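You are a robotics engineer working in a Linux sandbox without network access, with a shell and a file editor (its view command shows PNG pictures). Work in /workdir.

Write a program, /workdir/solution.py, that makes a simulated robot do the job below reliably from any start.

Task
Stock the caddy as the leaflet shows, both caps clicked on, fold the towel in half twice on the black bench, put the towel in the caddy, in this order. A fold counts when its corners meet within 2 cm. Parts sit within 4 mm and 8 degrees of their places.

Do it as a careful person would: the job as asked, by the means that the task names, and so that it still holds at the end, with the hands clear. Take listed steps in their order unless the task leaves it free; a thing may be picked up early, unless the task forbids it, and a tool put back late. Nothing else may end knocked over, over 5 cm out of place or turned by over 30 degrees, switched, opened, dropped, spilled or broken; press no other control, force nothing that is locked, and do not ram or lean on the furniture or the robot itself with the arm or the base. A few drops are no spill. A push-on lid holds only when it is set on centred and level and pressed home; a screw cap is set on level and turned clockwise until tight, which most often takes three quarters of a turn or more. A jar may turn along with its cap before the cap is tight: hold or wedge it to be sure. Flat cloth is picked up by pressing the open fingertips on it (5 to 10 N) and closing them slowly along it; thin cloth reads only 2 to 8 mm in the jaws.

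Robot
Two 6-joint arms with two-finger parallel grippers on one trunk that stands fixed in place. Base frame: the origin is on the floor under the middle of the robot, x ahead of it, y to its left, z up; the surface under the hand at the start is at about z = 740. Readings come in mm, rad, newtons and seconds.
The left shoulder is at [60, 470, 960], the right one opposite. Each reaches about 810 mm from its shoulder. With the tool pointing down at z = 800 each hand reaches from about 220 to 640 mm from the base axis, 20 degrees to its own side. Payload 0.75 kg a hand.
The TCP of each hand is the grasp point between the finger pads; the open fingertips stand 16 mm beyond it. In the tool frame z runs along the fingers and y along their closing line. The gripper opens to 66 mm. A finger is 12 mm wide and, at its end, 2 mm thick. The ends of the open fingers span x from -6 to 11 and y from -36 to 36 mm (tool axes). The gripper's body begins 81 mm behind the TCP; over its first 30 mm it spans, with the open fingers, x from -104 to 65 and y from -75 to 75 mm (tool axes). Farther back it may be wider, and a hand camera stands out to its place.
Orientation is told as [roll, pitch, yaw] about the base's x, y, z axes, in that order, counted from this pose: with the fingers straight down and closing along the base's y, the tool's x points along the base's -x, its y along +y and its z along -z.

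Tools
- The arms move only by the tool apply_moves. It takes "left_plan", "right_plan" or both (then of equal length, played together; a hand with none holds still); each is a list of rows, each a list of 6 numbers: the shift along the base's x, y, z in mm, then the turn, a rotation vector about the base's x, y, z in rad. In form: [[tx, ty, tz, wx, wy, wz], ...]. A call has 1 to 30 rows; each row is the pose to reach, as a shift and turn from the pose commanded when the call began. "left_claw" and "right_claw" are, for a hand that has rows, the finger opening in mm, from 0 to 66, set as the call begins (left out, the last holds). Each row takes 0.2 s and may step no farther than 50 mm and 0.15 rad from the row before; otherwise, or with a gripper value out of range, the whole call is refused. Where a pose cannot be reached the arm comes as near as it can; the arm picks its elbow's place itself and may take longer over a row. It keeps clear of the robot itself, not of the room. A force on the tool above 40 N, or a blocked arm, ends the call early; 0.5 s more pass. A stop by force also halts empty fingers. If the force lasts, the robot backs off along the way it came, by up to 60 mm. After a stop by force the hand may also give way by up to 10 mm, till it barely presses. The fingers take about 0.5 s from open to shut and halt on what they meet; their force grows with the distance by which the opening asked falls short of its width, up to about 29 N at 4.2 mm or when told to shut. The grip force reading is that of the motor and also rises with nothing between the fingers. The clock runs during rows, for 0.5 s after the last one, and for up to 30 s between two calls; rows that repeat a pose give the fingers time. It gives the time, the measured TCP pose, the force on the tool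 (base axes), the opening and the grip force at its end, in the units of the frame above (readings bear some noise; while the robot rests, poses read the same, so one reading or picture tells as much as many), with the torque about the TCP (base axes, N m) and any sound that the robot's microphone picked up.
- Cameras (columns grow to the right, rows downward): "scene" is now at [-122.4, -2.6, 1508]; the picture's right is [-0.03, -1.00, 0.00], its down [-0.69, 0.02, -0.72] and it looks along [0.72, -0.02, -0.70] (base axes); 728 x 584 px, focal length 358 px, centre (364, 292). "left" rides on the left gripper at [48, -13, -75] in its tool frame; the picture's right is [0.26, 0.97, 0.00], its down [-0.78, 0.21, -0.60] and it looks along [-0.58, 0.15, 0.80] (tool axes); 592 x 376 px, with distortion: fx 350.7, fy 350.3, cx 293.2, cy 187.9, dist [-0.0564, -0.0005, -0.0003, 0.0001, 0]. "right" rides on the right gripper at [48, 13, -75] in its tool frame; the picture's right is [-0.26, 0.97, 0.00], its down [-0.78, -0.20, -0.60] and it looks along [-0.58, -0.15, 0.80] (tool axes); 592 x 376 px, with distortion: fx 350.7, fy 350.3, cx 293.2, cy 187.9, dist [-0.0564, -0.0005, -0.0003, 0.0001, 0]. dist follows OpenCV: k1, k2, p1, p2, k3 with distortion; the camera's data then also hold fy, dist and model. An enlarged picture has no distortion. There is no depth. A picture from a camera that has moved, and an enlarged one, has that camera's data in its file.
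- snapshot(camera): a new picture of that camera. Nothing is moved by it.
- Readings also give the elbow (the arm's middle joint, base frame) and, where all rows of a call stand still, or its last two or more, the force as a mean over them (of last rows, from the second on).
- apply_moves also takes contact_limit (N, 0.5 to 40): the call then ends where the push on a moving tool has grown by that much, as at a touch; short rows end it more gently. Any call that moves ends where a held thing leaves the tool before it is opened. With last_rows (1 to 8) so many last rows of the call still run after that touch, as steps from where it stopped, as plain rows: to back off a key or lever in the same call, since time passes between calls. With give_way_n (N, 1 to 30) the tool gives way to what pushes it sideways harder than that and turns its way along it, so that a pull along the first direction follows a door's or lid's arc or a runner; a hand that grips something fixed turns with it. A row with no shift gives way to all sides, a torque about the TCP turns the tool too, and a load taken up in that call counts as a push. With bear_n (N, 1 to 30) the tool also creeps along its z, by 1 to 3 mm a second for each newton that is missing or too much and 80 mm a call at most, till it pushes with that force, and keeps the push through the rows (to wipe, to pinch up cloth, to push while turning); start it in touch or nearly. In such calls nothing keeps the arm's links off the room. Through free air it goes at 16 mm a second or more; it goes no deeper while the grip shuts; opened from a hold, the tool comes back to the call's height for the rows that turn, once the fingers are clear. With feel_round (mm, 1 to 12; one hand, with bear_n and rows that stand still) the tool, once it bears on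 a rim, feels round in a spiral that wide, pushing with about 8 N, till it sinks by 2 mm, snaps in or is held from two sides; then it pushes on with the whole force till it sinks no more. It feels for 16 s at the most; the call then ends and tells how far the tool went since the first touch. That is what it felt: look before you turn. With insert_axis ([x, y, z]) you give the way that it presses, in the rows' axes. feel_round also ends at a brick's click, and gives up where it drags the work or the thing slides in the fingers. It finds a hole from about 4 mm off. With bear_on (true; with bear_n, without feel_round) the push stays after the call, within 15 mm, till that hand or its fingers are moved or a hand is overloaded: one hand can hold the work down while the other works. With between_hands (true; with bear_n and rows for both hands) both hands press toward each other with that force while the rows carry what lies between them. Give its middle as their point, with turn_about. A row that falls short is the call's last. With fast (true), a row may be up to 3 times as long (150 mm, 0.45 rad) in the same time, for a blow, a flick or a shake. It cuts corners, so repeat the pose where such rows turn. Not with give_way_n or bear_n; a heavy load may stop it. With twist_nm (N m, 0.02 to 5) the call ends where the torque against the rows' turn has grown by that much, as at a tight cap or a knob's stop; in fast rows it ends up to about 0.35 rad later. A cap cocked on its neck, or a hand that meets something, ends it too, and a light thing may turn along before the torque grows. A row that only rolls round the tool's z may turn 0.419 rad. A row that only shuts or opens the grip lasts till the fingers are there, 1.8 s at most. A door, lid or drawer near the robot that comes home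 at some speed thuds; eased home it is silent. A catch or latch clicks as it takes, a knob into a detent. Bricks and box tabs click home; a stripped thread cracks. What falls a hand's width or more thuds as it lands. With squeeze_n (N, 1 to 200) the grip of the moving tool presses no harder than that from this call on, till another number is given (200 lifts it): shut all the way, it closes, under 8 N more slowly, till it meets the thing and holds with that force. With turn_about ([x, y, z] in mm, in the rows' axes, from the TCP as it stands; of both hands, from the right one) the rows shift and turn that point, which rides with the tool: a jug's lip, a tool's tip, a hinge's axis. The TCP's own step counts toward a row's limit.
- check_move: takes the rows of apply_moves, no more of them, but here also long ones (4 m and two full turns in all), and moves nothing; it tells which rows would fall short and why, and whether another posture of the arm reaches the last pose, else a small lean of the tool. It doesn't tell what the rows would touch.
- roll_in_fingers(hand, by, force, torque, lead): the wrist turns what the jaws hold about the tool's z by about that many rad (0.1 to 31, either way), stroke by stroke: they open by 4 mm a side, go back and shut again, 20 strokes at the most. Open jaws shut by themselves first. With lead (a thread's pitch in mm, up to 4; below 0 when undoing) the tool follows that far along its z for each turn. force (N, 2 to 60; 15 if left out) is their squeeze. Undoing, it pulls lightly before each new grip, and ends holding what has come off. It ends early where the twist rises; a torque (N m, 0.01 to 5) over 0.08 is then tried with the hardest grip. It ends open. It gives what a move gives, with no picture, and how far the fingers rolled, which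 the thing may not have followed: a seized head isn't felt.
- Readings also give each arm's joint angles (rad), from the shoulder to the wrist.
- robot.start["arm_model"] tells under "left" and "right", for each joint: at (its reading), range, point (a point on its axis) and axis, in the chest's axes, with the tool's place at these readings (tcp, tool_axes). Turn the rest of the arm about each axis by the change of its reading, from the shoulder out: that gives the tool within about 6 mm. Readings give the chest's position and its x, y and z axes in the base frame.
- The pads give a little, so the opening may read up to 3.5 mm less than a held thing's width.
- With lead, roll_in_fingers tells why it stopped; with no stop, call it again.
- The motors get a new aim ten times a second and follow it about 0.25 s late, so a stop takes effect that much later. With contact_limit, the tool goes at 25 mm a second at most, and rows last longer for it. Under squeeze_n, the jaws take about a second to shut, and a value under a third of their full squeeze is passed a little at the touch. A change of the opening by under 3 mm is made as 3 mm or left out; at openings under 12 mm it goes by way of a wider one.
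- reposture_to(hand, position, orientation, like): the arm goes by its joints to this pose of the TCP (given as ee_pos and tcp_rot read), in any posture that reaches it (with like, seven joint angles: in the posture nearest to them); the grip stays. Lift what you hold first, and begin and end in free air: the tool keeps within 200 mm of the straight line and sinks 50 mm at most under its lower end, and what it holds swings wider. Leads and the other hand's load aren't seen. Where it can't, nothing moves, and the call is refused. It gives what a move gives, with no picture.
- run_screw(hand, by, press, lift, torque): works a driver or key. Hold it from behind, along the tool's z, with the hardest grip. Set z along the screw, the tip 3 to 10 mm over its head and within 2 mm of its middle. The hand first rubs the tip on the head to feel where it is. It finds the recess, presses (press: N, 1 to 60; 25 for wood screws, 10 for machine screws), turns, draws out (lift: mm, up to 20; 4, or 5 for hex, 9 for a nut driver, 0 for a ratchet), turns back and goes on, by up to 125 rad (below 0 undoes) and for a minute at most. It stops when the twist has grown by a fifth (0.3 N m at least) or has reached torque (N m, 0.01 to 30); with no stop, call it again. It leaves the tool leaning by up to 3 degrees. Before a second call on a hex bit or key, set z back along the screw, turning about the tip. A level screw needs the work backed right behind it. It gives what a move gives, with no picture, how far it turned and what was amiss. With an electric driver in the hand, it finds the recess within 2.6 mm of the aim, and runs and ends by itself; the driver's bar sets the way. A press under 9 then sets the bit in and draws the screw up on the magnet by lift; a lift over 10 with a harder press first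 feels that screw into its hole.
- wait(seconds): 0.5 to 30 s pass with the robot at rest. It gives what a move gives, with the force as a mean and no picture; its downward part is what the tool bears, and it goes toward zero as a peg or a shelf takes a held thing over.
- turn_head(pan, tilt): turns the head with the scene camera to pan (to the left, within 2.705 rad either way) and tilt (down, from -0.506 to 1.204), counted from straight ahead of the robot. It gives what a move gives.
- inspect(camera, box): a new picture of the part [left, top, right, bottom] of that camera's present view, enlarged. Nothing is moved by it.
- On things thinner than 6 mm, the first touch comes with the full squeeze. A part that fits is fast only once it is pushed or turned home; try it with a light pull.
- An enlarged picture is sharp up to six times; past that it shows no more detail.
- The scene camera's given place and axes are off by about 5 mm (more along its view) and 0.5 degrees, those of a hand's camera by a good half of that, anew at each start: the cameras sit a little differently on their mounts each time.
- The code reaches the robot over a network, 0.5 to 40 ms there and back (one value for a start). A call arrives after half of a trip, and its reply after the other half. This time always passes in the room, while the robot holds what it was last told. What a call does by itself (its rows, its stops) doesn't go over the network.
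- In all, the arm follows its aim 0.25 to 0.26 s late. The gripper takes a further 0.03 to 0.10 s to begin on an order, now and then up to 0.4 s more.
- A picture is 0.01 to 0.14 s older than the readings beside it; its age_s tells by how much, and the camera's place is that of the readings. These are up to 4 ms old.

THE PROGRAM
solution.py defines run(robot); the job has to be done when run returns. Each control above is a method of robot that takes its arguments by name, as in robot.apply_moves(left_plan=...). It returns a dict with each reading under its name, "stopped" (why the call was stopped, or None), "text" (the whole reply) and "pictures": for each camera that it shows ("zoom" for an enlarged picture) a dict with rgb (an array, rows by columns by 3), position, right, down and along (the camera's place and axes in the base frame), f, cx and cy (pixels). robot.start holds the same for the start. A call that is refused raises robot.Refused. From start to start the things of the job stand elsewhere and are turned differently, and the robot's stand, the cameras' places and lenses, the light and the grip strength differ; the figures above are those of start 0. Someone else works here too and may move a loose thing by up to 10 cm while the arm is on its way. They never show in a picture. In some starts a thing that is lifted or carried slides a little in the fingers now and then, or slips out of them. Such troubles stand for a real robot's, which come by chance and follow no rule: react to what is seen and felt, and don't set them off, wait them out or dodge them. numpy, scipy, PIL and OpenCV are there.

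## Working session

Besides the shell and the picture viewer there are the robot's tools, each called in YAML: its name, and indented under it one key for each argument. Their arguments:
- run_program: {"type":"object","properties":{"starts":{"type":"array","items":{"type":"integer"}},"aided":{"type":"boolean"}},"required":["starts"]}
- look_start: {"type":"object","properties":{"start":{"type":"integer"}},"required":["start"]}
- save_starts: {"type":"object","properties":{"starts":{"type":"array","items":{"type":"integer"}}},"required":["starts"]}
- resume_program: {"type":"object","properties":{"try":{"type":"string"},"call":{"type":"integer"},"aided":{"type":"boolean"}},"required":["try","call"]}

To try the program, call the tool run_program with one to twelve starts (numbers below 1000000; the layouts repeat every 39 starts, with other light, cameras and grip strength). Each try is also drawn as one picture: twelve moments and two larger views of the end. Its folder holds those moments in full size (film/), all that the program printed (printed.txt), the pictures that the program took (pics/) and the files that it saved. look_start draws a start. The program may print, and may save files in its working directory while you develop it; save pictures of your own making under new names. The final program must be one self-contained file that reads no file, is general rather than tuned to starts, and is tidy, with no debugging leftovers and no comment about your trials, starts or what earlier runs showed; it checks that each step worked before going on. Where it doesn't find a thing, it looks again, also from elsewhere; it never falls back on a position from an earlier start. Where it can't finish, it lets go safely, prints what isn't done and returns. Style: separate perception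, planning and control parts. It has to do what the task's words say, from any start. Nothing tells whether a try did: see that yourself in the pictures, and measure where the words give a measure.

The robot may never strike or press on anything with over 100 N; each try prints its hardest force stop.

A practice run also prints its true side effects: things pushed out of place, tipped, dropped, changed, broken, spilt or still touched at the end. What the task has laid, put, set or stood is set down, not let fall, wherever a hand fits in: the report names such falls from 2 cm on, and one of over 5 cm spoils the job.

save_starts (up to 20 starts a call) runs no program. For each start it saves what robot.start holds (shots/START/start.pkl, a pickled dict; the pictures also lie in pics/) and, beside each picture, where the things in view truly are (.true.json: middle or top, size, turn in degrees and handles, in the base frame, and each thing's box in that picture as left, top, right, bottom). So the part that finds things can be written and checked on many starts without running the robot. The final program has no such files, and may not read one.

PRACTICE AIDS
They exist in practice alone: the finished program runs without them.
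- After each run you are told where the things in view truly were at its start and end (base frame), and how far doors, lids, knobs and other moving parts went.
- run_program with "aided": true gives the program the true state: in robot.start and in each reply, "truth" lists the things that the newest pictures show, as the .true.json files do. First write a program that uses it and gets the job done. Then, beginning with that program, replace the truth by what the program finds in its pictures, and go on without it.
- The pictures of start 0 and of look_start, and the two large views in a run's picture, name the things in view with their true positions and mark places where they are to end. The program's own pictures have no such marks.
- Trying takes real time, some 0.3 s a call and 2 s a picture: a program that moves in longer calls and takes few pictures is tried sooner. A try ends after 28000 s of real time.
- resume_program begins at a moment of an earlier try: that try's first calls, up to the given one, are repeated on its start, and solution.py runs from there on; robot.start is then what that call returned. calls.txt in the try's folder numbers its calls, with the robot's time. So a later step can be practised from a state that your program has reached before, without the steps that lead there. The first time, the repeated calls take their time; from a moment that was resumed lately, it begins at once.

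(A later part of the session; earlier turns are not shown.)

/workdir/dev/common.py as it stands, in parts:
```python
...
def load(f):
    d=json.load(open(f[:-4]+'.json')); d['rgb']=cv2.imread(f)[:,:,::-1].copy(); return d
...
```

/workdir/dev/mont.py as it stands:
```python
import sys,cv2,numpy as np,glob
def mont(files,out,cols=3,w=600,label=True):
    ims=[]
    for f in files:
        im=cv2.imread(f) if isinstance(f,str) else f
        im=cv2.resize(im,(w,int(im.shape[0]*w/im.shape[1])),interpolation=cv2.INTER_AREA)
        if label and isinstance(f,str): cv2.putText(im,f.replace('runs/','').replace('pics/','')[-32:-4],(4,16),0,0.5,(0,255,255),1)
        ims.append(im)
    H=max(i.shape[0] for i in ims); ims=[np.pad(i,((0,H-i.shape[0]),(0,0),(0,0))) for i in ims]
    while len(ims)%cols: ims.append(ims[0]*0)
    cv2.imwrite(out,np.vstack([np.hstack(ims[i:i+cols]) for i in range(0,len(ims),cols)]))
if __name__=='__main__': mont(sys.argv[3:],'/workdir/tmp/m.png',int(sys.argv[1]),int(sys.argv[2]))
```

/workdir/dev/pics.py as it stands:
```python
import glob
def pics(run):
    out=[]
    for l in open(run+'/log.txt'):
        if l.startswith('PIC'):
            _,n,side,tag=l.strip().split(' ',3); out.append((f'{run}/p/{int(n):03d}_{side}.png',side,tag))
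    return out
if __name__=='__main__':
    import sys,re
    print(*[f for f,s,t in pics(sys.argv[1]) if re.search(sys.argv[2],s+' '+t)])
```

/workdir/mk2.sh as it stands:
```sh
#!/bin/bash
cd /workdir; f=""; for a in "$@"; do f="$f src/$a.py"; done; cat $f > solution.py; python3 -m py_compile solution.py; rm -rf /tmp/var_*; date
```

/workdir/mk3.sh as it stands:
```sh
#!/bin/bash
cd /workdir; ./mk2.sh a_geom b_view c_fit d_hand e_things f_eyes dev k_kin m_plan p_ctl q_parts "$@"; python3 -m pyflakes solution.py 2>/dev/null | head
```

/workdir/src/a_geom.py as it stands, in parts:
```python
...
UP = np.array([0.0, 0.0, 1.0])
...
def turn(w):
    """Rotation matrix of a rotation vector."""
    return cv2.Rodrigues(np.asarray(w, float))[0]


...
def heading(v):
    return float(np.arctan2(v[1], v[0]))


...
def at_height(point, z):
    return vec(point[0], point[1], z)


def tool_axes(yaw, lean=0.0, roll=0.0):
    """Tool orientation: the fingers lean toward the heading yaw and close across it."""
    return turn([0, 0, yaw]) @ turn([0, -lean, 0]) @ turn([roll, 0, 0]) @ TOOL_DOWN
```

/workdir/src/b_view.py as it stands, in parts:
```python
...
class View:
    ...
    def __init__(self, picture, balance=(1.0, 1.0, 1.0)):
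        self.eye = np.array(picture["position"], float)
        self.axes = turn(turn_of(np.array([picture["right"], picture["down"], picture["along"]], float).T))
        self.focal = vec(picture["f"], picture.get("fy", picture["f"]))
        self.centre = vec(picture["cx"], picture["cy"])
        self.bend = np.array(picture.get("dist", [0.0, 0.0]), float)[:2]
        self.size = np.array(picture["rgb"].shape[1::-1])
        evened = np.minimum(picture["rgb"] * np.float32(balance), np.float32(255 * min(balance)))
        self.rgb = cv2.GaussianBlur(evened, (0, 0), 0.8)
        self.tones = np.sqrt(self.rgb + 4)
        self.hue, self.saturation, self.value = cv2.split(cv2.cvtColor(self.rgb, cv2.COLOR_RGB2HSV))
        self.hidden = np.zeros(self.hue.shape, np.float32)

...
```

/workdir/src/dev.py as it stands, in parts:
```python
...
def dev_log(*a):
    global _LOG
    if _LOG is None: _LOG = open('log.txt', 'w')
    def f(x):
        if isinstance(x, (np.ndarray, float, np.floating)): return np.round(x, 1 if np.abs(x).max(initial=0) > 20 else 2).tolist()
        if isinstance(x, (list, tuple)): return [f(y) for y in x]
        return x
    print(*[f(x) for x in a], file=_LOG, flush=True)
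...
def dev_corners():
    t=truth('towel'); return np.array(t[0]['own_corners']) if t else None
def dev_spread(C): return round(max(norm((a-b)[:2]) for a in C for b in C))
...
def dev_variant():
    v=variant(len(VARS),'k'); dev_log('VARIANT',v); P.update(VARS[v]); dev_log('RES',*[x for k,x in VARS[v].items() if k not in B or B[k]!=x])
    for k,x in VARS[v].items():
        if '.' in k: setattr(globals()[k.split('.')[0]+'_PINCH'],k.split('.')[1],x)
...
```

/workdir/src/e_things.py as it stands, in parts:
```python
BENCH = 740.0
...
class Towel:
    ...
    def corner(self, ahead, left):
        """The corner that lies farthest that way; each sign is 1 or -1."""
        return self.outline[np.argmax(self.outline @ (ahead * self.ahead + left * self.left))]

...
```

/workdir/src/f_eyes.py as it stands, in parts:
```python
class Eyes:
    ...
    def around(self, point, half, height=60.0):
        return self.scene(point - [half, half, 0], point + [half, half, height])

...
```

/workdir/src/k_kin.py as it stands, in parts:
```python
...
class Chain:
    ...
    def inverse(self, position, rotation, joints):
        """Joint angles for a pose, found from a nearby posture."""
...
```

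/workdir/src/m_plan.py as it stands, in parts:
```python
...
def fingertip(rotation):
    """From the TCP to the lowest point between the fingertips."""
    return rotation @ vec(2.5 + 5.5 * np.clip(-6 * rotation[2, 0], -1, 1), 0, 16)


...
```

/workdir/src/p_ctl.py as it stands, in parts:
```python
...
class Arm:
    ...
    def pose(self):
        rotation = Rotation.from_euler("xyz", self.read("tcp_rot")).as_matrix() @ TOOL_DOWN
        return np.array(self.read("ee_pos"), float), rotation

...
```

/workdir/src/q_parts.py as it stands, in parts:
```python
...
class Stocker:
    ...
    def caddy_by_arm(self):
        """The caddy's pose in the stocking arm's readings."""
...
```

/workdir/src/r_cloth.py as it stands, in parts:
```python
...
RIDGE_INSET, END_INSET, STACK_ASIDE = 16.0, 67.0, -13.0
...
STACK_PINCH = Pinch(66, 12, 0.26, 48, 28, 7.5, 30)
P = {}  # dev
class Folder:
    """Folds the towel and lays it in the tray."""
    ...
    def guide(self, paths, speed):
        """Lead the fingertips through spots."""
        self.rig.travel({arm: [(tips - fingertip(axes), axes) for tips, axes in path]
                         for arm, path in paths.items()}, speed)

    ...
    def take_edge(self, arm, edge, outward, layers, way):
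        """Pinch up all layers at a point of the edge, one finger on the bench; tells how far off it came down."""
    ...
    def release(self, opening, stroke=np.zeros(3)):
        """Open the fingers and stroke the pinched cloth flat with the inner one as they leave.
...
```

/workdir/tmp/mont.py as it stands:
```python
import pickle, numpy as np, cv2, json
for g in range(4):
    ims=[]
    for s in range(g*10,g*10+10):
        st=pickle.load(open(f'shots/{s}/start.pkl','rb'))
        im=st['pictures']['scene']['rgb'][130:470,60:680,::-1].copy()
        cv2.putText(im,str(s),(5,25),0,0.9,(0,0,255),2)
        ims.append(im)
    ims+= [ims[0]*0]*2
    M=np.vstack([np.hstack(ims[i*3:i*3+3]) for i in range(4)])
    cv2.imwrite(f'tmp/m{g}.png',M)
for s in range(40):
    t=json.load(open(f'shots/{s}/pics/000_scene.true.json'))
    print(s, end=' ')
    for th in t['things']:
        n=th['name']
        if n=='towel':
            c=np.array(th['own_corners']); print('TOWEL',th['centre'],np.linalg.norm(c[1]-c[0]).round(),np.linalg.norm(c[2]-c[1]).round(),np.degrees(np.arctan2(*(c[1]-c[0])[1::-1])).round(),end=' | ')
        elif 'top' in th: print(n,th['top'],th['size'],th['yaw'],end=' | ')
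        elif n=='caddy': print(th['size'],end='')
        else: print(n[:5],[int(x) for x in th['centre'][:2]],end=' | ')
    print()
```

```bash
cd /workdir; for s in 28 12 1002 5 3 6; do echo "== $s"; awk '/^RES W/{f=1} f' runs/070_start$s/log.txt | grep -v "^track\|^settled\|PIC\|RES is" | cut -c1-200 | sed 's/apply //; s/insert_axis.*//' | head -19; done
```

```text
== 28
RES W 17 [[-5.0, 7.0], [-5.0, -10.0], [-13.0, -5.0]]
towel [431.6, 64.2, 764.0] 208.6 161.7 0.23 corners [364.0, 171.1] [347.4, -30.0] [487.9, -33.7] [521.4, 129.5] true [[368.0, 163.0, 761.0], [363.0, 170.0, 743.0], [368.0, 180.0, 748.0], [376.0, 175.0
 # 483 530.5 R [398.6, -3.5, 785.4] F [1.2, 1.2, 2.0] op 66.0 {'right_claw': 66.0} 
 # 484 531.2 R [398.4, -4.6, 785.3] F [2.1, 4.5, -0.4] op 66.0  
 # 485 532.0 R [399.8, -6.1, 785.4] F [-0.9, -0.8, -1.5] op 66.0  
edge right [396.6, -18.0, 764.0] d 1.21
 # 487 532.8 R [402.2, -5.6, 785.2] F [3.8, 6.7, -0.8] op 66.0  
 # 488 533.5 R [401.9, -6.4, 783.9] F [4.7, 6.8, -1.0] op 66.0  
 # 489 534.4 R [399.1, -8.6, 771.0] F [1.0, 1.2, 2.7] op 66.0  
 # 490 535.9 R [399.6, -8.7, 762.2] F [-2.2, -3.8, 18.5] op 66.0 {'bear_n': 12, '
pressed [-1.02, -2.24, -11.26]
 # 491 538.0 R [408.0, 11.6, 760.1] F [-6.9, -10.2, 4.2] op 49.2 {'squeeze_n': 6, 'bear_n': 12, '
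 # 492 539.5 R [409.8, 18.9, 763.3] F [-2.7, -4.0, 10.5] op 9.6 {'right_claw': 0.0, 'squeeze_n': 200, 'bear_n': 12, '
 # 493 540.6 R [406.3, 23.1, 780.2] F [-3.4, -4.7, -1.9] op 9.0  
RES op 9.0
 # 494 541.3 repos R [411.9, 29.6, 788.7] F [-4.1, -5.4, -0.1] op 9.0 {'hand': 'right'} 
 # 495 546.2 R [450.4, -374.3, 880.7] F [8.2, 5.0, -2.3] op 9.0  
 # 496 548.6 R [450.2, -434.7, 785.3] F [-0.2, 0.1, 2.8] op 9.0  
 # 497 549.7 R [450.0, -436.5, 785.1] F [1.3, 0.5, 2.9] op 39.9 {'right_claw': 40.0} 
== 12
RES W 14 [[-4.0, -1.0], [-4.0, -11.0], [-5.0, -13.0]]
towel [429.2, 61.6, 764.0] 211.0 152.2 0.23 corners [376.5, 172.2] [348.5, -29.0] [478.1, -41.8] [521.0, 128.5] true [[384.0, 157.0, 762.0], [380.0, 156.0, 743.0], [384.0, 167.0, 748.0], [385.0, 169.0
 # 566 602.8 R [406.6, -28.1, 783.9] F [-0.2, 0.4, 3.1] op 65.9 {'right_claw': 66.0} 
 # 567 603.6 R [406.4, -28.2, 784.7] F [-5.1, -4.6, -0.7] op 65.9  
 # 568 604.3 R [409.0, -28.3, 785.6] F [-0.2, -1.3, -3.8] op 65.9  
edge right [403.5, -38.8, 764.0] d -0.28
 # 570 605.1 R [408.8, -27.0, 784.3] F [-8.7, -7.7, 2.0] op 65.9  
 # 571 606.0 R [409.8, -26.5, 773.4] F [-2.5, -3.2, 2.6] op 65.9  
 # 572 607.5 R [410.6, -26.4, 762.3] F [-6.8, -8.7, 17.2] op 65.9 {'bear_n': 12, '
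pressed [2.15, 1.21, -11.16]
 # 573 609.8 R [419.2, -2.8, 760.1] F [-6.7, -9.7, 3.7] op 44.8 {'squeeze_n': 6, 'bear_n': 12, '
 # 574 610.8 R [420.5, 3.8, 762.2] F [-6.3, -9.0, 11.6] op 11.9 {'right_claw': 0.0, 'squeeze_n': 200, 'bear_n': 12, '
 # 575 612.0 R [418.9, 7.4, 774.5] F [-9.1, -11.1, 1.9] op 8.9  
RES op 8.9
 # 576 612.7 repos R [422.9, 11.1, 779.3] F [-7.3, -10.4, 1.3] op 8.9 {'hand': 'right'} 
 # 577 617.4 R [450.9, -378.8, 881.9] F [9.7, 5.5, -2.7] op 8.6  
 # 578 619.8 R [454.3, -437.3, 785.1] F [2.4, 2.3, 3.8] op 8.6  
 # 579 620.9 R [454.2, -439.8, 784.4] F [1.2, 0.6, 4.2] op 39.7 {'right_claw': 40.0} 
 # 580 622.0 R [453.1, -439.4, 808.3] F [2.6, 0.9, -4.9] op 39.7  
== 1002
RES W 15 [[-4.0, 2.0], [-3.0, -12.0], [-3.0, -13.0]]
towel [430.9, 65.6, 764.0] 212.9 152.5 0.23 corners [375.0, 173.6] [352.0, -30.4] [491.9, -42.7] [508.5, 148.4] true [[377.0, 155.0, 763.0], [373.0, 157.0, 743.0], [376.0, 169.0, 747.0], [376.0, 170.0
 # 448 492.5 R [407.6, -31.2, 783.4] F [-2.2, -3.0, 3.0] op 65.7 {'right_claw': 66.0} 
 # 449 493.2 R [409.2, -29.7, 784.8] F [-5.4, -6.6, 2.0] op 65.7  
 # 450 493.9 R [409.9, -29.2, 785.2] F [0.3, 2.2, -1.9] op 65.7  
edge right [406.4, -41.0, 764.0] d -0.14
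 # 452 494.6 R [411.1, -28.4, 784.7] F [1.9, 2.1, 0.7] op 65.7  
 # 453 495.3 R [409.0, -31.0, 781.2] F [-5.8, -7.1, 1.9] op 65.7  
 # 454 496.0 R [411.3, -29.8, 782.3] F [-4.0, -4.4, -2.0] op 65.7  
 # 455 496.9 R [411.5, -29.3, 773.2] F [0.8, 1.7, 3.4] op 65.7  
 # 456 498.4 R [411.6, -29.5, 762.9] F [-6.0, -8.2, 19.4] op 65.9 {'bear_n': 12, '
pressed [0.93, 0.0, -10.56]
 # 457 500.8 R [419.9, -8.7, 759.6] F [-6.2, -10.6, 5.7] op 41.4 {'squeeze_n': 6, 'bear_n': 12, '
 # 458 501.8 R [421.0, -2.5, 761.7] F [-4.6, -7.7, 13.2] op 11.5 {'right_claw': 0.0, 'squeeze_n': 200, 'bear_n': 12, '
 # 459 503.0 R [418.5, 2.4, 779.3] F [-2.2, -3.2, -2.8] op 8.7  
RES op 8.7
 # 460 503.7 repos R [422.0, 7.5, 783.2] F [-2.4, -2.3, -2.6] op 8.7 {'hand': 'right'} 
 # 461 508.4 R [450.1, -377.0, 880.1] F [8.7, 5.6, -3.1] op 8.5  
 # 462 510.7 R [453.0, -435.9, 785.4] F [1.9, 2.7, 4.6] op 8.5  
== 5
RES W 17 [[12.0, 2.0], [2.0, -9.0], [3.0, -12.0]]
towel [431.6, 58.3, 764.0] 209.7 148.0 0.22 corners [379.6, 168.7] [340.4, -29.3] [476.8, -42.6] [517.7, 133.2] true [[382.0, 152.0, 761.0], [394.0, 154.0, 743.0], [392.0, 163.0, 748.0], [391.0, 166.0
 # 483 565.5 R [405.3, -36.0, 785.1] F [-0.2, 1.8, 3.6] op 66.1 {'right_claw': 66.0} 
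 # 484 566.2 R [407.3, -37.5, 784.8] F [2.7, 5.3, -0.9] op 66.1  
edge right [403.0, -48.1, 764.0] d -0.73
 # 486 567.0 R [408.2, -37.4, 782.9] F [-6.8, -6.8, 2.6] op 66.1  
 # 487 568.0 R [409.3, -37.7, 772.6] F [-5.3, -5.0, 2.8] op 66.1  
 # 488 569.5 R [410.1, -37.7, 764.3] F [-10.3, -13.3, 19.6] op 66.1 {'bear_n': 12, '
pressed [2.08, -0.76, -9.16]
 # 489 572.5 R [420.9, -7.8, 762.4] F [-5.0, -6.9, 6.2] op 32.2 {'squeeze_n': 6, 'bear_n': 12, '
 # 490 573.5 R [418.0, -0.5, 763.5] F [-3.8, -3.5, 10.2] op 13.6 {'right_claw': 0.0, 'squeeze_n': 200, 'bear_n': 12, '
 # 491 574.7 R [417.4, -0.1, 775.2] F [-7.7, -10.1, 2.8] op 12.9  
RES op 12.9
 # 492 575.4 repos R [420.7, 7.2, 778.9] F [-2.9, -3.4, 0.4] op 12.9 {'hand': 'right'} 
 # 493 580.2 R [450.7, -380.6, 881.1] F [6.8, 4.9, -1.8] op 11.5  
 # 494 582.5 R [451.8, -440.9, 784.6] F [1.1, 0.8, 4.2] op 11.5  
 # 495 588.7 R [451.5, -441.3, 784.9] F [-1.4, -0.3, 0.7] op 40.2 {'right_claw': 40.0} 
 # 496 589.8 R [452.0, -440.6, 808.1] F [0.2, 0.5, -4.3] op 40.6  
 # 497 591.1 R [453.6, -439.6, 841.7] F [-0.3, 0.7, -5.2] op 60.5 {'right_claw': 60.0} 
== 3
RES W 13 [[-3.0, 3.0], [-2.0, -9.0], [-3.0, -10.0]]
towel [438.7, 62.3, 764.0] 211.1 154.6 0.23 corners [392.5, 173.3] [350.3, -24.5] [490.8, -48.5] [523.3, 136.6] true [[404.0, 161.0, 763.0], [401.0, 164.0, 743.0], [403.0, 173.0, 748.0], [404.0, 174.0
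 # 457 476.1 R [416.7, -22.4, 786.2] F [1.2, 1.9, 2.6] op 65.9 {'right_claw': 66.0} 
edge right [411.8, -33.8, 764.0] d 0.52
 # 459 476.8 R [416.0, -22.6, 782.2] F [1.9, 1.6, 3.4] op 65.9  
 # 460 477.5 R [416.4, -23.5, 781.2] F [-9.4, -9.5, 1.5] op 65.9  
 # 461 478.2 R [416.9, -22.5, 783.2] F [-4.0, -4.6, -2.0] op 65.9  
 # 462 479.1 R [417.9, -22.0, 772.6] F [0.4, 2.4, 3.1] op 65.9  
 # 463 480.7 R [418.4, -21.9, 765.3] F [-2.9, -3.7, 19.1] op 65.9 {'bear_n': 12, '
pressed [1.26, 0.83, -8.16]
 # 464 483.0 R [429.0, -1.0, 763.6] F [-5.5, -8.6, 5.1] op 49.5 {'squeeze_n': 6, 'bear_n': 12, '
 # 465 484.4 R [432.4, 7.8, 768.2] F [-1.1, -1.6, 10.8] op 9.4 {'right_claw': 0.0, 'squeeze_n': 200, 'bear_n': 12, '
 # 466 485.5 R [426.6, 9.1, 778.6] F [-9.4, -11.5, 3.3] op 8.6  
RES op 8.6
 # 467 486.2 repos R [433.8, 15.8, 784.4] F [-8.1, -10.3, 0.8] op 8.6 {'hand': 'right'} 
 # 468 491.1 R [352.1, -377.1, 881.5] F [5.1, 5.1, -1.9] op 8.6  
 # 469 493.4 R [353.7, -437.3, 784.7] F [1.7, 0.3, 5.3] op 8.6  
 # 470 499.1 R [352.8, -437.5, 784.3] F [0.5, 0.3, 2.0] op 40.6 {'right_claw': 40.0} 
 # 471 500.2 R [353.2, -436.9, 808.8] F [-1.1, -0.3, -5.6] op 40.6  
== 6
RES W 15 [[-0.0, 4.0], [0.0, -11.0], [-1.0, -10.0]]
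towel [456.3, 72.8, 764.0] 205.8 153.8 0.23 corners [395.6, 179.2] [374.7, -18.3] [516.8, -31.7] [534.6, 157.5] true [[408.0, 169.0, 762.0], [408.0, 173.0, 743.0], [408.0, 184.0, 748.0], [409.0, 183.0
 # 455 526.0 R [443.7, -17.3, 783.9] F [-1.3, -1.8, 3.0] op 65.9 {'right_claw': 66.0} 
 # 456 526.7 R [444.7, -15.9, 784.2] F [-2.5, -1.3, -1.3] op 65.9  
 # 457 527.5 R [445.0, -15.7, 785.4] F [6.3, 5.7, -5.4] op 65.9  
edge right [440.7, -25.6, 764.0] d -1.42
 # 459 528.3 R [445.7, -13.4, 784.4] F [-8.5, -11.7, 0.8] op 65.9  
 # 460 529.3 R [444.3, -13.3, 774.3] F [-8.9, -9.8, 2.5] op 65.9  
 # 461 530.8 R [444.8, -13.2, 764.5] F [-15.9, -17.8, 17.7] op 65.9 {'bear_n': 12, '
pressed [-0.26, 0.98, -8.96]
 # 462 533.1 R [456.3, 11.8, 762.8] F [-9.3, -14.9, 7.7] op 50.3 {'squeeze_n': 6, 'bear_n': 12, '
 # 463 534.4 R [456.6, 20.7, 764.4] F [-1.5, -4.2, 8.4] op 12.3 {'right_claw': 0.0, 'squeeze_n': 200, 'bear_n': 12, '
 # 464 535.5 R [451.0, 24.4, 777.0] F [-11.3, -14.9, 1.7] op 11.3  
RES op 11.3
 # 465 536.3 repos R [456.6, 30.6, 785.0] F [-12.7, -14.0, 2.3] op 11.3 {'hand': 'right'} 
 # 466 541.3 R [503.3, -379.6, 880.2] F [10.0, 4.9, -2.9] op 10.9  
 # 467 543.6 R [504.2, -441.2, 784.9] F [1.3, 0.2, 4.1] op 10.9  
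 # 468 545.6 R [504.1, -441.3, 784.8] F [0.8, -0.3, 0.6] op 39.9 {'right_claw': 40.0} 
 # 469 546.7 R [503.8, -440.4, 808.2] F [1.0, 1.1, -5.2] op 39.9  
```

```bash
cd /workdir; python3 dev/sw.py 062 044 045 049 | cut -c1-190; L=""; for s in 33 36 533 537 563 3; do for t in PICA PICH PICB; do n=$(grep "^$t" runs/062_start$s/log.txt | tail -1 | awk '{printf "%03d",$2}'); L="$L $(ls runs/062_start$s/p/${n}_*.png)"; done; done; python3 dev/mont.py 6 330 $L
```

```text
062_15                 W  14 -18 -11 |   1   0   0 |   0   8  10 |   6   0   3 |   0   0   0 || x   3   1  -2   1 end   4  21   6 -10  16   2 9.2 [1.15, 0.38, -9.76]
062_26                 W  -4 -14 -20 |   2   1   1 |  -6   4   7 |   3   0   1 |   0   0   0 || x   2   2  -1   0 end   6  -5  11  -9  12 -11 15.7 [1.29, 1.05, -3.56]
062_3                  W  -1 -10 -14 |   2   0   0 | -14   0  -3 |   8   2   5 |   0   0  -1 || x   1  -1   0   0 end  -2  -5   4  -8   5 -13 9.4 [0.38, 1.35, -8.06]
062_30                 W   4 -10 -12 |   0   0   0 |   1   8   5 |   5   1   2 |  -1   0   0 || x  -1   0  -2   0 end   2   9   1  -1   6  -5 11.2 [1.65, 0.09, -9.66]
062_33                 W   5 -11 -13 |   5  -1   6 |  -2   0   4 |   5   1   3 |   0   0   0 || x   5   3   0   0 end   8  13   9 -11  13   0 10.3 [-2.69, -2.72, -9.26]
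062_36                 W  -4 -13 -19 |  10   1   8 |  -2   0   5 |   3   1   1 |   0   0   0 || x   6   1  -1   0 end  10   7   7 -11  13  -5 9.8 [0.51, 0.71, -7.06]
062_506                W  -1 -14 -13 |   5   0   0 |  -7   2   4 |   3   0   1 |   0   0   0 || x   4  -1  -2   0 end   4   0   7 -12   8  -8 8.9 [0.03, 1.16, -6.16]
062_524                W   5 -11 -10 |   3   0   1 |  -9   0   0 |   8   0   2 |  -1   0   0 || x   1   2  -1   0 end  -1   6   5 -11   2  -7 9.1 [1.15, -1.37, -10.56]
062_533                W  -4 -12 -17 |   1   0   0 |   0   3   5 |   8   1   4 |   0   0   0 || x   0   3  -1   1 end  12   5   6  -8  13  -8 8.9 [1.94, 1.65, -3.46]
062_537                W  -3 -13 -18 |  -1   0   0 |  -8   2   2 |   3   1   2 |   0   0   0 || x  -1   1  -1   0 end  -3  -9   0 -10   3 -14 8.8 [-0.44, 0.67, -9.96]
062_563                W  10  -6  -7 |   0   0  -1 | -25  -9 -14 |   6   1   4 |   0   0   0 || x  -1  -9   1  -1 end  -8  -9  -1 -14  -3 -18 12.0 [0.36, 1.59, -10.46]
062_66                 W  -1 -11 -15 |   4   0   1 |  -7   2   2 |   6   1   2 |  -1   0   0 || x   1   2  -1   0 end   1   1   6  -8   5 -10 8.7 [-0.25, -0.78, -10.86]
044_10                 W  -1 -14 -18 |   2   1   3 |  -4   7   6 |   4   0   2 |   0   0   0 || x  -1  -2   0   0 end  12   1   9  -6  18  -7 8.3 [1.03, 0.02, -7.36]
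044_11                 W   2 -10 -11 |   4  -1   0 |  -6  -1   2 |   5   1   2 |   0   0  -1 || x   1   1  -2   0 end  -1   5   3 -11   1  -8 9.4 [0.82, 2.0, -9.06]
044_14                 W   1 -12 -12 |   5   0   1 |  -9   6   1 |   3   1   1 |   0   0   0 || x   2  -2  -2   1 end   0   0   7  -5   3  -9 8.9 [-0.31, 1.03, -9.36]
044_16                 W   1 -11 -11 |   0   0  -1 | -17   0  -5 |   3   1   2 |   0   0  -1 || x   0   0  -1   0 end  -8 -13  10 -10  -3 -16 11.8 [-0.18, -0.28, -2.16]
044_18                 W   1 -10 -15 |   0   1   0 |  -8   2   0 |  10   2   4 |  -1   0   0 || x   0   2  -2   0 end -10   2   3  -5  -3 -11 9.0 [2.13, -0.72, -12.96]
044_19                 W   1 -17 -14 |   8   0   4 |  -6  -1   0 |   3   1   2 |   0   0   0 || x   6   1  -1   0 end   5   6   7 -17  10  -8 9.2 [-0.7, -0.59, -5.26]
044_20                 W   2 -14 -15 |   1  -1   0 |  -3   9   7 |   5   1   3 |   0   0   0 || x   1   1  -1   0 end  -1   5   9  -5   9  -5 9.0 [0.71, -0.91, -8.96]
044_21                 W   3 -12 -14 |   2   0   1 |  -6   1   2 |   8   1   4 |  -1   0   0 || x   1   3  -1   1 end  -1   6   7 -10   4  -7 11.9 [0.83, -0.41, -7.56]
044_22                 W   2 -10 -11 |   5   1   1 | -10   5  -2 |   3   1   1 |   1   1   1 || x   1  -2  -1   0 end  -4   1   8  -2  -3 -10 8.7 [-1.51, -0.18, -7.96]
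044_24                 W  -5 -13 -22 |   1   1   0 |  -3   5   4 |   1   0   1 |   0  -1  -1 || x   1   3  -2   0 end  12  -6   7  -8  15 -18 9.4 [1.81, 1.15, -6.16]
044_28                 W   0 -12 -14 |   3   0   0 |  -7   2   1 |  11   1   4 |   0   0   0 || x   2   2   0   0 end  -4   7   8  -9   0  -9 8.7 [-0.06, -0.74, -11.16]
045_0                  W   3 -12 -10 |   4   1   2 |  -9  -1   1 |   4   1   2 |   0   0   0 || x   3  -1  -2   1 end   4   2   9 -11   9  -5 8.7 [2.02, -0.69, -9.36]
045_23                 W   2 -11 -14 |   1   0  -1 |  -3   6   6 |   4   1   2 |   0   0   0 || x   0   0  -2   1 end   3   4   5  -4   6  -7 9.1 [-0.68, -1.4, -9.66]
045_26                 W  -2 -13 -17 |   5   0   3 |   1   4  11 |  10   1   4 |   0   0   0 || x   3  -2   0   0 end  13  14  13  -8  17   1 11.7 [1.13, 0.46, -4.06]
045_27                 W  -2 -11 -15 |   0   0  -1 | -10   0   1 |   7   1   2 |   0  -1   0 || x  -1   2   0   0 end  -2  -5   5 -11   4 -13 12.8 [0.47, 2.2, -10.76]
045_29                 W   0 -13 -11 |   6   0   2 |  -2   2   4 |   2   0   1 |   0   0   0 || x   4  -3  -2   0 end   7   6   9 -11  11  -4 9.8 [1.42, 0.0, -6.36]
045_3                  W -24 -32 -32 |   5   0   0 |  10  12  20 |  13   3   7 |  -1  -1  -1 || x   3   9  -2   1 end  46   3  40 -18  48  -6 9.0 [0.83, 0.53, -7.86]
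045_33                 W   2 -12 -18 |   0   0   1 |  -7   0   1 |   3   1   1 |  -1   0   0 || x   0   0  -1   1 end  11  -3  11 -11  16 -15 8.9 [1.89, -0.21, -8.86]
045_34                 W   5  -8 -11 |   0  -1   0 |   2   9  12 |   3   0   0 |  -1   0   0 || x   0   1  -2   1 end   8   9   3   0  16   1 11.8 [-1.15, 0.06, -9.96]
045_37                 W   0 -13 -13 |   2   0  -1 |  -5   5   3 |   6   0   2 |  -1  -1  -1 || x   1   1  -1   1 end   5   2  10  -9  10 -10 9.5 [-0.11, 0.65, -8.26]
045_38                 W   1 -14 -13 |   4   0   0 |  -3   1   5 |   4   1   1 |   0   1   1 || x   2   0  -1   0 end   9   6  11 -11  12  -6 8.6 [0.3, -0.86, -6.36]
049_15  0.8 0.9        W   0 -10 -13 |   5   0   1 |   0   6   5 |   5   1   2 |  -1   0   0 || x   3  -2  -2   0 end  10   9   2  -3   9  -5 10.3 [0.8, 2.26, -9.66]
049_23  1.1 1.1        W   2  -8 -11 |   4  -1   0 | -14  -4  -2 |   9   2   4 |  -1  -1  -1 || x   2  -2   1   0 end -12   0   3 -12  -8 -10 8.8 [0.59, 0.33, -9.56]
049_27  0.8 0.9        W   2 -13 -11 |   2   0   0 | -15  -5  -8 |  11   1   3 |  -1   0   0 || x   0   3   2   0 end  -1  -1   5 -17  -1 -16 8.8 [0.51, -0.4, -10.86]
049_37  1.1 1.1        W  10  -7  -9 |   0   0   0 | -18  -3  -7 |   4   2   3 |  -1  -1  -1 || x   0   0  -2   0 end  14  -5   8  -9  13 -14 11.4 [-0.5, 0.52, -7.86]
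049_40  1.1 1.1 0.8    W  -1 -12 -13 |   3   0   0 |  -4  -1   6 |   9   1   3 |  -1   0  -1 || x   2  -2   1   0 end  10   6   2 -12  11  -5 11.1 [-0.61, -0.75, -8.46]
049_48  0.8 0.9        W   2 -10 -13 |   0   1   1 | -14  -2  -7 |   4   1   4 |   0   0  -1 || x  -1   4  -1   0 end   1  -8   1 -10   4 -16 13.4 [0.21, 1.18, -10.46]
049_54  1.35 1.35      W  -4 -11 -16 |   1   0   1 | -10  -1  -2 |   4   1   3 |   0   0   0 || x   0   3   0   0 end   3  -9  -1 -11   7 -14 8.2 [0.23, -1.86, -10.26]
049_62  1.1 1.1 0.8    W   7  -8 -10 |   0   0   0 | -20  -5 -12 |   4   0   2 |   0   0   0 || x   1  -2  -2   0 end  -1  -9   3 -13   4 -20 12.6 [1.38, -1.1, -9.36]
049_76  1.35 1.35      W  -2 -12 -11 |   7   1   2 |  -5   1   3 |   7   2   3 |  -1   0  -1 || x   3   1  -2   0 end  -2   6   1  -8  -1  -4 9.5 [1.98, 1.27, -7.86]
049_9   1.1 1.1        W  -2 -14 -16 |   1   0   0 |  -1   9   6 |   6   1   3 |   0   0  -1 || x   0   6  -1   1 end  -1   4   3  -4   5  -8 9.9 [-0.7, -0.68, -10.96]
mean [[2.6, 0.1, 0.8], [-6.6, 2.0, 2.1], [5.6, 0.9, 2.5], [-0.3, -0.1, -0.2]]
sd [[2.5, 0.6, 1.8], [6.5, 4.3, 6.1], [2.8, 0.7, 1.3], [0.5, 0.4, 0.5]]
```

View /workdir/tmp/m.png

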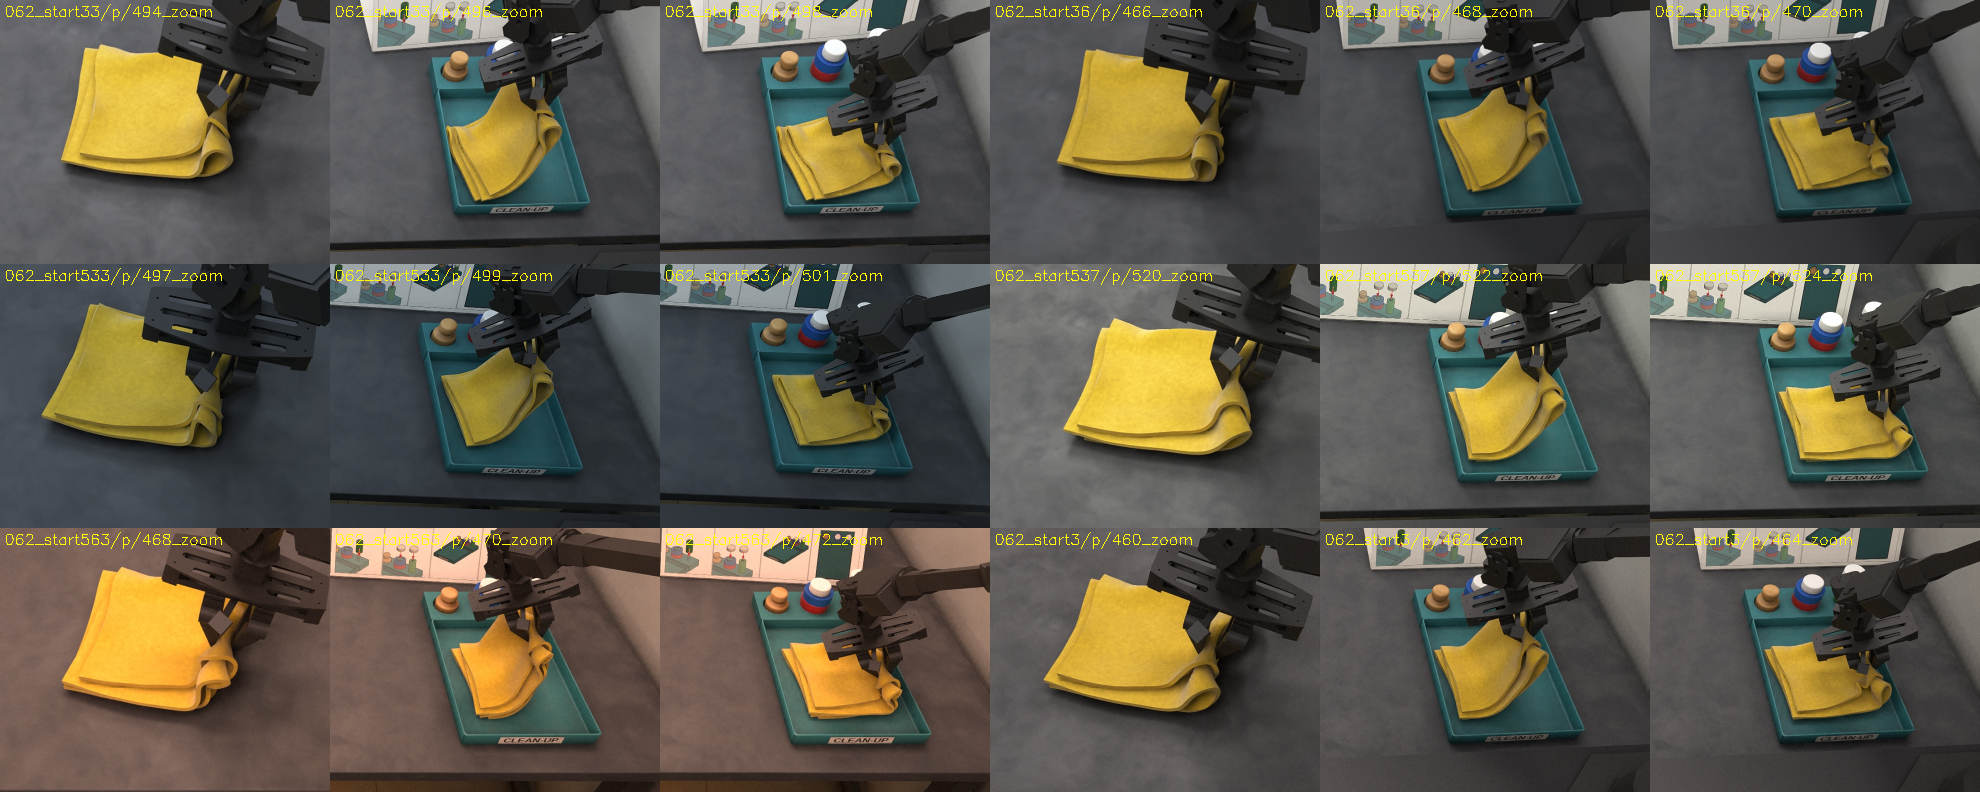

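```bash
cd /workdir; cat src/b_view.py src/f_eyes.py; cat dev/common.py; python3 - <<'P'
import sys,json,glob,numpy as np,cv2
out=[]
for s in (28,12,1001,5,3,36,29,6):
    r=f'runs/070_start{s}'; n=int([l for l in open(r+'/log.txt') if l.startswith('PIC3')][-1].split()[1])
    j=json.load(open(f'{r}/p/{n:03d}_zoom.json')); im=cv2.imread(f'{r}/p/{n:03d}_zoom.png')
    C=np.array([t for t in j['truth'] if t['name']=='towel'][0]['own_corners'])
    d=C.mean(0)+[10,-15,0]-j['position']; z=d@j['along']; u=j['cx']+j['f']*(d@j['right'])/z; v=j['cy']+j['f']*(d@j['down'])/z
    h=int(50*j['f']/z); c=cv2.resize(im[max(0,int(v)-h):int(v)+h,max(0,int(u)-h):int(u)+h],(400,400),interpolation=cv2.INTER_CUBIC)
    cv2.putText(c,f"{s} {(C-C[1])[[2,3,0],:2].astype(int).tolist()}",(5,15),0,0.5,(255,255,255),1); out.append(c); print(j['f'],im.shape)
cv2.imwrite('tmp/m.png',np.vstack([np.hstack(out[:4]),np.hstack(out[4:])]))
P
```

```text
# ======================================================================
# Perception
# ======================================================================

class View:
    """A picture together with its camera."""

    def __init__(self, picture, balance=(1.0, 1.0, 1.0)):
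        self.eye = np.array(picture["position"], float)
        self.axes = turn(turn_of(np.array([picture["right"], picture["down"], picture["along"]], float).T))
        self.focal = vec(picture["f"], picture.get("fy", picture["f"]))
        self.centre = vec(picture["cx"], picture["cy"])
        self.bend = np.array(picture.get("dist", [0.0, 0.0]), float)[:2]
        self.size = np.array(picture["rgb"].shape[1::-1])
        evened = np.minimum(picture["rgb"] * np.float32(balance), np.float32(255 * min(balance)))
        self.rgb = cv2.GaussianBlur(evened, (0, 0), 0.8)
        self.tones = np.sqrt(self.rgb + 4)
        self.hue, self.saturation, self.value = cv2.split(cv2.cvtColor(self.rgb, cv2.COLOR_RGB2HSV))
        self.hidden = np.zeros(self.hue.shape, np.float32)

    def swell(self, flat):
        square = np.minimum((flat ** 2).sum(-1, keepdims=True), 2.5)
        return 1 + self.bend[0] * square + self.bend[1] * square ** 2

    def project(self, points):
        local = (np.asarray(points, float) - self.eye) @ self.axes
        flat = local[..., :2] / np.maximum(local[..., 2:], 1.0)
        return flat * self.swell(flat) * self.focal + self.centre

    def rays(self, pixels):
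        flat = bent = (np.asarray(pixels, float) - self.centre) / self.focal
        for _ in range(4):
            flat = bent / self.swell(flat)
        return np.concatenate([flat, np.ones_like(flat[..., :1])], -1) @ self.axes.T

    def at_level(self, pixels, z):
        """Where the rays through these pixels meet a level plane."""
        rays = self.rays(pixels)
        return self.eye + rays * (z - self.eye[2]) / np.minimum(rays[..., 2:], -1e-3)

    def scale(self, point):
        """Pixels to a mm at this point."""
        return self.focal[0] / max((point - self.eye) @ self.axes[:, 2], 20.0)

    def shows(self, pixels, margin=3):
        return ((pixels > margin) & (pixels < self.size - margin)).all(-1)

    @staticmethod
    def sample(image, pixels):
        grid = (pixels - 0.5).astype(np.float32).reshape(len(pixels), -1, 2)
        values = cv2.remap(image, grid, None, cv2.INTER_LINEAR, borderMode=cv2.BORDER_REPLICATE)
        return values.reshape(pixels.shape[:-1] + image.shape[2:])

    def tint(self, low, high, least_saturation, least_value=22.0):
        """From 0 to 1, how well each pixel's hue lies between low and high degrees."""
        away = np.abs((self.hue - (low + high) / 2 + 180) % 360 - 180) - (high - low) / 2
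        return (np.clip(0.5 - away / 4, 0, 1) * np.clip(0.5 + (self.saturation - least_saturation) / 0.1, 0, 1)
                * np.clip(0.5 + (self.value - least_value) / 10, 0, 1))


class Eyes:
    """The three cameras, with their colour casts and the hand cameras' mounting errors taken out."""

    def __init__(self, rig):
        self.rig = rig
        self.whole = View(self.picture("scene"))
        self.balance = {side: np.ones(3) for side in SIDES}
        self.balance["scene"] = grey_balance(self.whole.rgb[::3, ::3].reshape(-1, 3))
        self.mounts = {}

    def calibrate(self, arm, bare):
        """Learn a hand camera's colour cast from bare spots of the bench."""
        view = self.hand(arm)
        pixels = view.project(bare)
        pixels = pixels[view.shows(pixels) & (view.sample(view.hidden, pixels[:, None])[:, 0] == 0)]
        if len(pixels) > 20:
            self.balance[arm.side] = self.balance[arm.side] * grey_balance(view.sample(view.rgb, pixels[:, None])[:, 0])
        dev_log("balance", arm.side, len(pixels), self.balance[arm.side])  # dev

    def picture(self, camera):
        return self.rig.call("snapshot", camera=camera)["pictures"][camera]

    def scene(self, low, high):
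        """The scene camera's view of the box between two corners, enlarged."""
        corners = [(x, y, z) for x in (low[0], high[0]) for y in (low[1], high[1]) for z in (low[2], high[2])]
        pixels = self.whole.project(corners)
        first = np.clip(pixels.min(0), 0, self.whole.size - 40)
        last = np.clip(pixels.max(0), first + 40, self.whole.size)
        picture = self.rig.call("inspect", camera="scene", box=[int(v) for v in (*first, *last)])["pictures"]["zoom"]
        return View(picture, self.balance["scene"])

    def around(self, point, half, height=60.0):
        return self.scene(point - [half, half, 0], point + [half, half, height])

    def hand(self, arm, skew=np.eye(3)):
        """A hand camera's view, the fingers blanked; skew is how the hand is turned from its reading."""
        view = View(self.picture(arm.side), self.balance[arm.side])
        position, rotation = arm.pose()
        read, view.tool = Pose(position, rotation), Pose(position, skew @ rotation)
        if self.mounts.get(arm) is None:
            self.mounts[arm] = find_mount(view, read, arm.opening)
            dev_log("mount", arm.side, self.mounts[arm] and self.mounts[arm].origin)  # dev
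        fix = view.tool @ (self.mounts[arm] or Pose(np.zeros(3))).inverse() @ read.inverse()
        view.eye, view.axes = fix(view.eye), fix.axes @ view.axes
        hide_fingers(view, view.tool, arm.opening)
        return view


class Offset:
    """How far an arm's readings lie from the scene camera's, learned where both have seen a part."""

    def __init__(self):
        self.places, self.shifts = [], []

    def learn(self, seen, read):
        if norm(read - seen) < 45:
            self.places.append(seen)
            self.shifts.append(read - seen)

    def __call__(self, point):
        """A point of the scene camera's, as the arm reads it."""
        if not self.places:
            return point
        shifts = np.array(self.shifts)
        usual = np.linalg.norm(shifts - np.median(shifts, 0), axis=1) < 16
        if not usual.any():
            return point
        places = np.vstack([np.array(self.places)[usual], point])
        kinship = 100 + 64 * np.exp(-np.square(places[:, None] - places).sum(2) / (2 * 350.0 ** 2))
        return point + kinship[-1, :-1] @ np.linalg.solve(kinship[:-1, :-1] + 2 * np.eye(usual.sum()), shifts[usual])


import sys,json,glob,re,pickle,time
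sys.path.insert(0,'/workdir/dev')
from mont import mont
from pics import pics
import numpy as np,cv2
np.set_printoptions(precision=2,suppress=True,linewidth=200)
def src(*names):
    g={}
    for n in names: exec(compile(open(f'/workdir/src/{n}.py').read(),n,'exec'),g)
    g.setdefault('dev_log',lambda *a:None)
    return g
def load(f):
    d=json.load(open(f[:-4]+'.json')); d['rgb']=cv2.imread(f)[:,:,::-1].copy(); return d
def dots(v,P,im=None,col=(0,255,255),sc=2,px=False):
    if im is None: im=cv2.resize(np.clip(v.rgb[:,:,::-1]*1.3,0,255).astype(np.uint8),None,fx=sc,fy=sc,interpolation=cv2.INTER_CUBIC)
    for u in (P if px else v.project(P)):
        if abs(u).max()<3000: cv2.circle(im,(int((u[0]*sc-.5)*16),int((u[1]*sc-.5)*16)),24,col,-1,cv2.LINE_AA,4)
    return im
def toolpose(g,d,s=None):
    s=s or d['camera']; rd=d['readings']; return g['Pose'](rd[s+'_ee_pos'],g['Rotation'].from_euler('xyz',rd[s+'_tcp_rot']).as_matrix()@g['TOOL_DOWN']),rd[s+'_opening']
_cal={}
def hview(g,f):
    run=f.split('/p/')[0]; d=load(f); s=d['camera']; st=int(run.split('start')[1].split('_')[0])
    if (run,s) not in _cal:
        try: S=pickle.load(open(f'/workdir/shots/{st}/start.pkl','rb')); bal=g['grey_balance'](S['pictures'][s])
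        except Exception: bal=g['grey_balance'](d)
        m=None
        if s!='scene':
            for f2,side,tag in pics(run):
                if side==s and m is None: d2=load(f2); m=g['find_mount'](g['View'](d2),*toolpose(g,d2))
        _cal[run,s]=bal,m
    bal,m=_cal[run,s]; v=g['View'](d,bal)
    if s!='scene':
        T,op=toolpose(g,d); fix=T@m.inverse()@T.inverse(); v.eye,v.axes=fix(v.eye),fix.axes@v.axes; g['hide_fingers'](v,T,op); v.tool=T
    v.d=d; v.file=f
    return v
1709.0 (584, 728, 3)
1715.7 (584, 728, 3)
1648.3 (584, 728, 3)
1823.4 (584, 728, 3)
1627.5 (584, 728, 3)
1610.3 (584, 728, 3)
1750.3 (584, 728, 3)
1711.6 (584, 728, 3)
```

View /workdir/tmp/m.png

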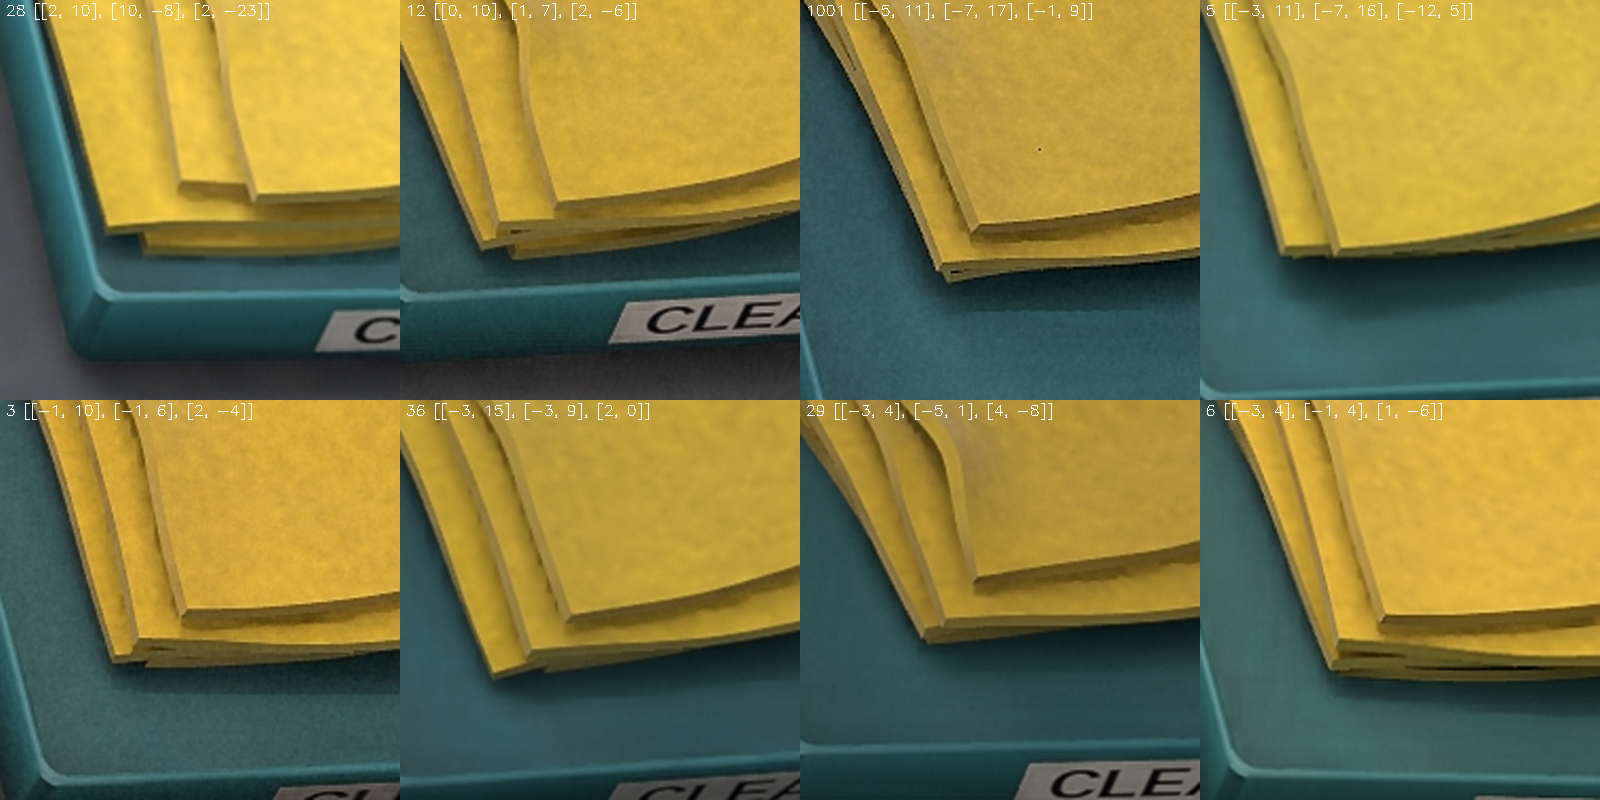

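```bash
cd /workdir; cat > src/x_m.py <<'E'
def dev_stow(self, stack):
    arm, tray = self.stocker.arm, self.stocker.caddy_by_arm()
    outward, drawn = -stack.left, -tray.axes[:, 1]
    edge = stack.edge((stack.corner(1, -1) + stack.corner(-1, -1)) / 2 + STACK_ASIDE * stack.ahead, outward)
    self.take_edge(arm, arm.offset(edge), outward, 4, STACK_PINCH)
    position, axes = arm.pose()
    def over(far, height, tilt):
        return (at_height(tray([STACK_ASIDE, 0, 0]) + far * drawn, BENCH + height), turn(np.radians(tilt) * np.cross(UP, drawn)) @ tool_axes(heading(tray.axes[:, 0])))
    def look(tag):
        c = self.stocker.caddy([-75, 60, 15]); self.eyes.around(c, 90, 10)
        H = dev_corners()
        if H is not None: dev_log('STEP', tag, self.rig.calls, ((H - H[1]) @ turn(np.pi * UP))[[0, 2, 3], :2].round().ravel().astype(int).tolist(), self.stocker.caddy.inverse()(H[1]).round(), H[0][2] - H[1][2], arm.opening)
    self.guide({arm: [(at_height(position + fingertip(axes) + 40 * outward, BENCH + 45), axes), over(-170, 128, P['t0']), over(10, 128, P['t0'])]}, 110)
    for step in P['steps']:
        self.guide({arm: [over(*s) for s in step]}, 80); look(str(step[-1]).replace(' ', ''))
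    self.release(40); look('free')
Folder.stow = dev_stow
E
cat > src/x_v.py <<'E'
def lay(t,h=30): return [(58,h+12,t),(70,h,t)]
def again(t,high,h): return [(10,high,t)]+lay(t,h)
tail=[[(70,30,t)] for t in (-35,-25,-15,-5,5)]
B={'t0':-25}
VARS=[{'t0':-25,'steps':[lay(-25),again(-50,hi,42)]+tail} for hi in (110,128,145)]+[{'t0':-45,'steps':[lay(-45,36)]+tail}]
for v in VARS: B['steps']=None
E
sed -i "s/dev_log('RES',\*\[x for k,x in VARS\[v\].items() if k not in B or B\[k\]!=x\])/dev_log('RES',*[x for k,x in VARS[v].items() if k!='steps' and (k not in B or B[k]!=x)])/" src/dev.py
rm -rf /tmp/var_k; ./mk3.sh r_cloth x_v s_job x_k x_m
```

```text
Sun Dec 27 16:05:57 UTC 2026
```

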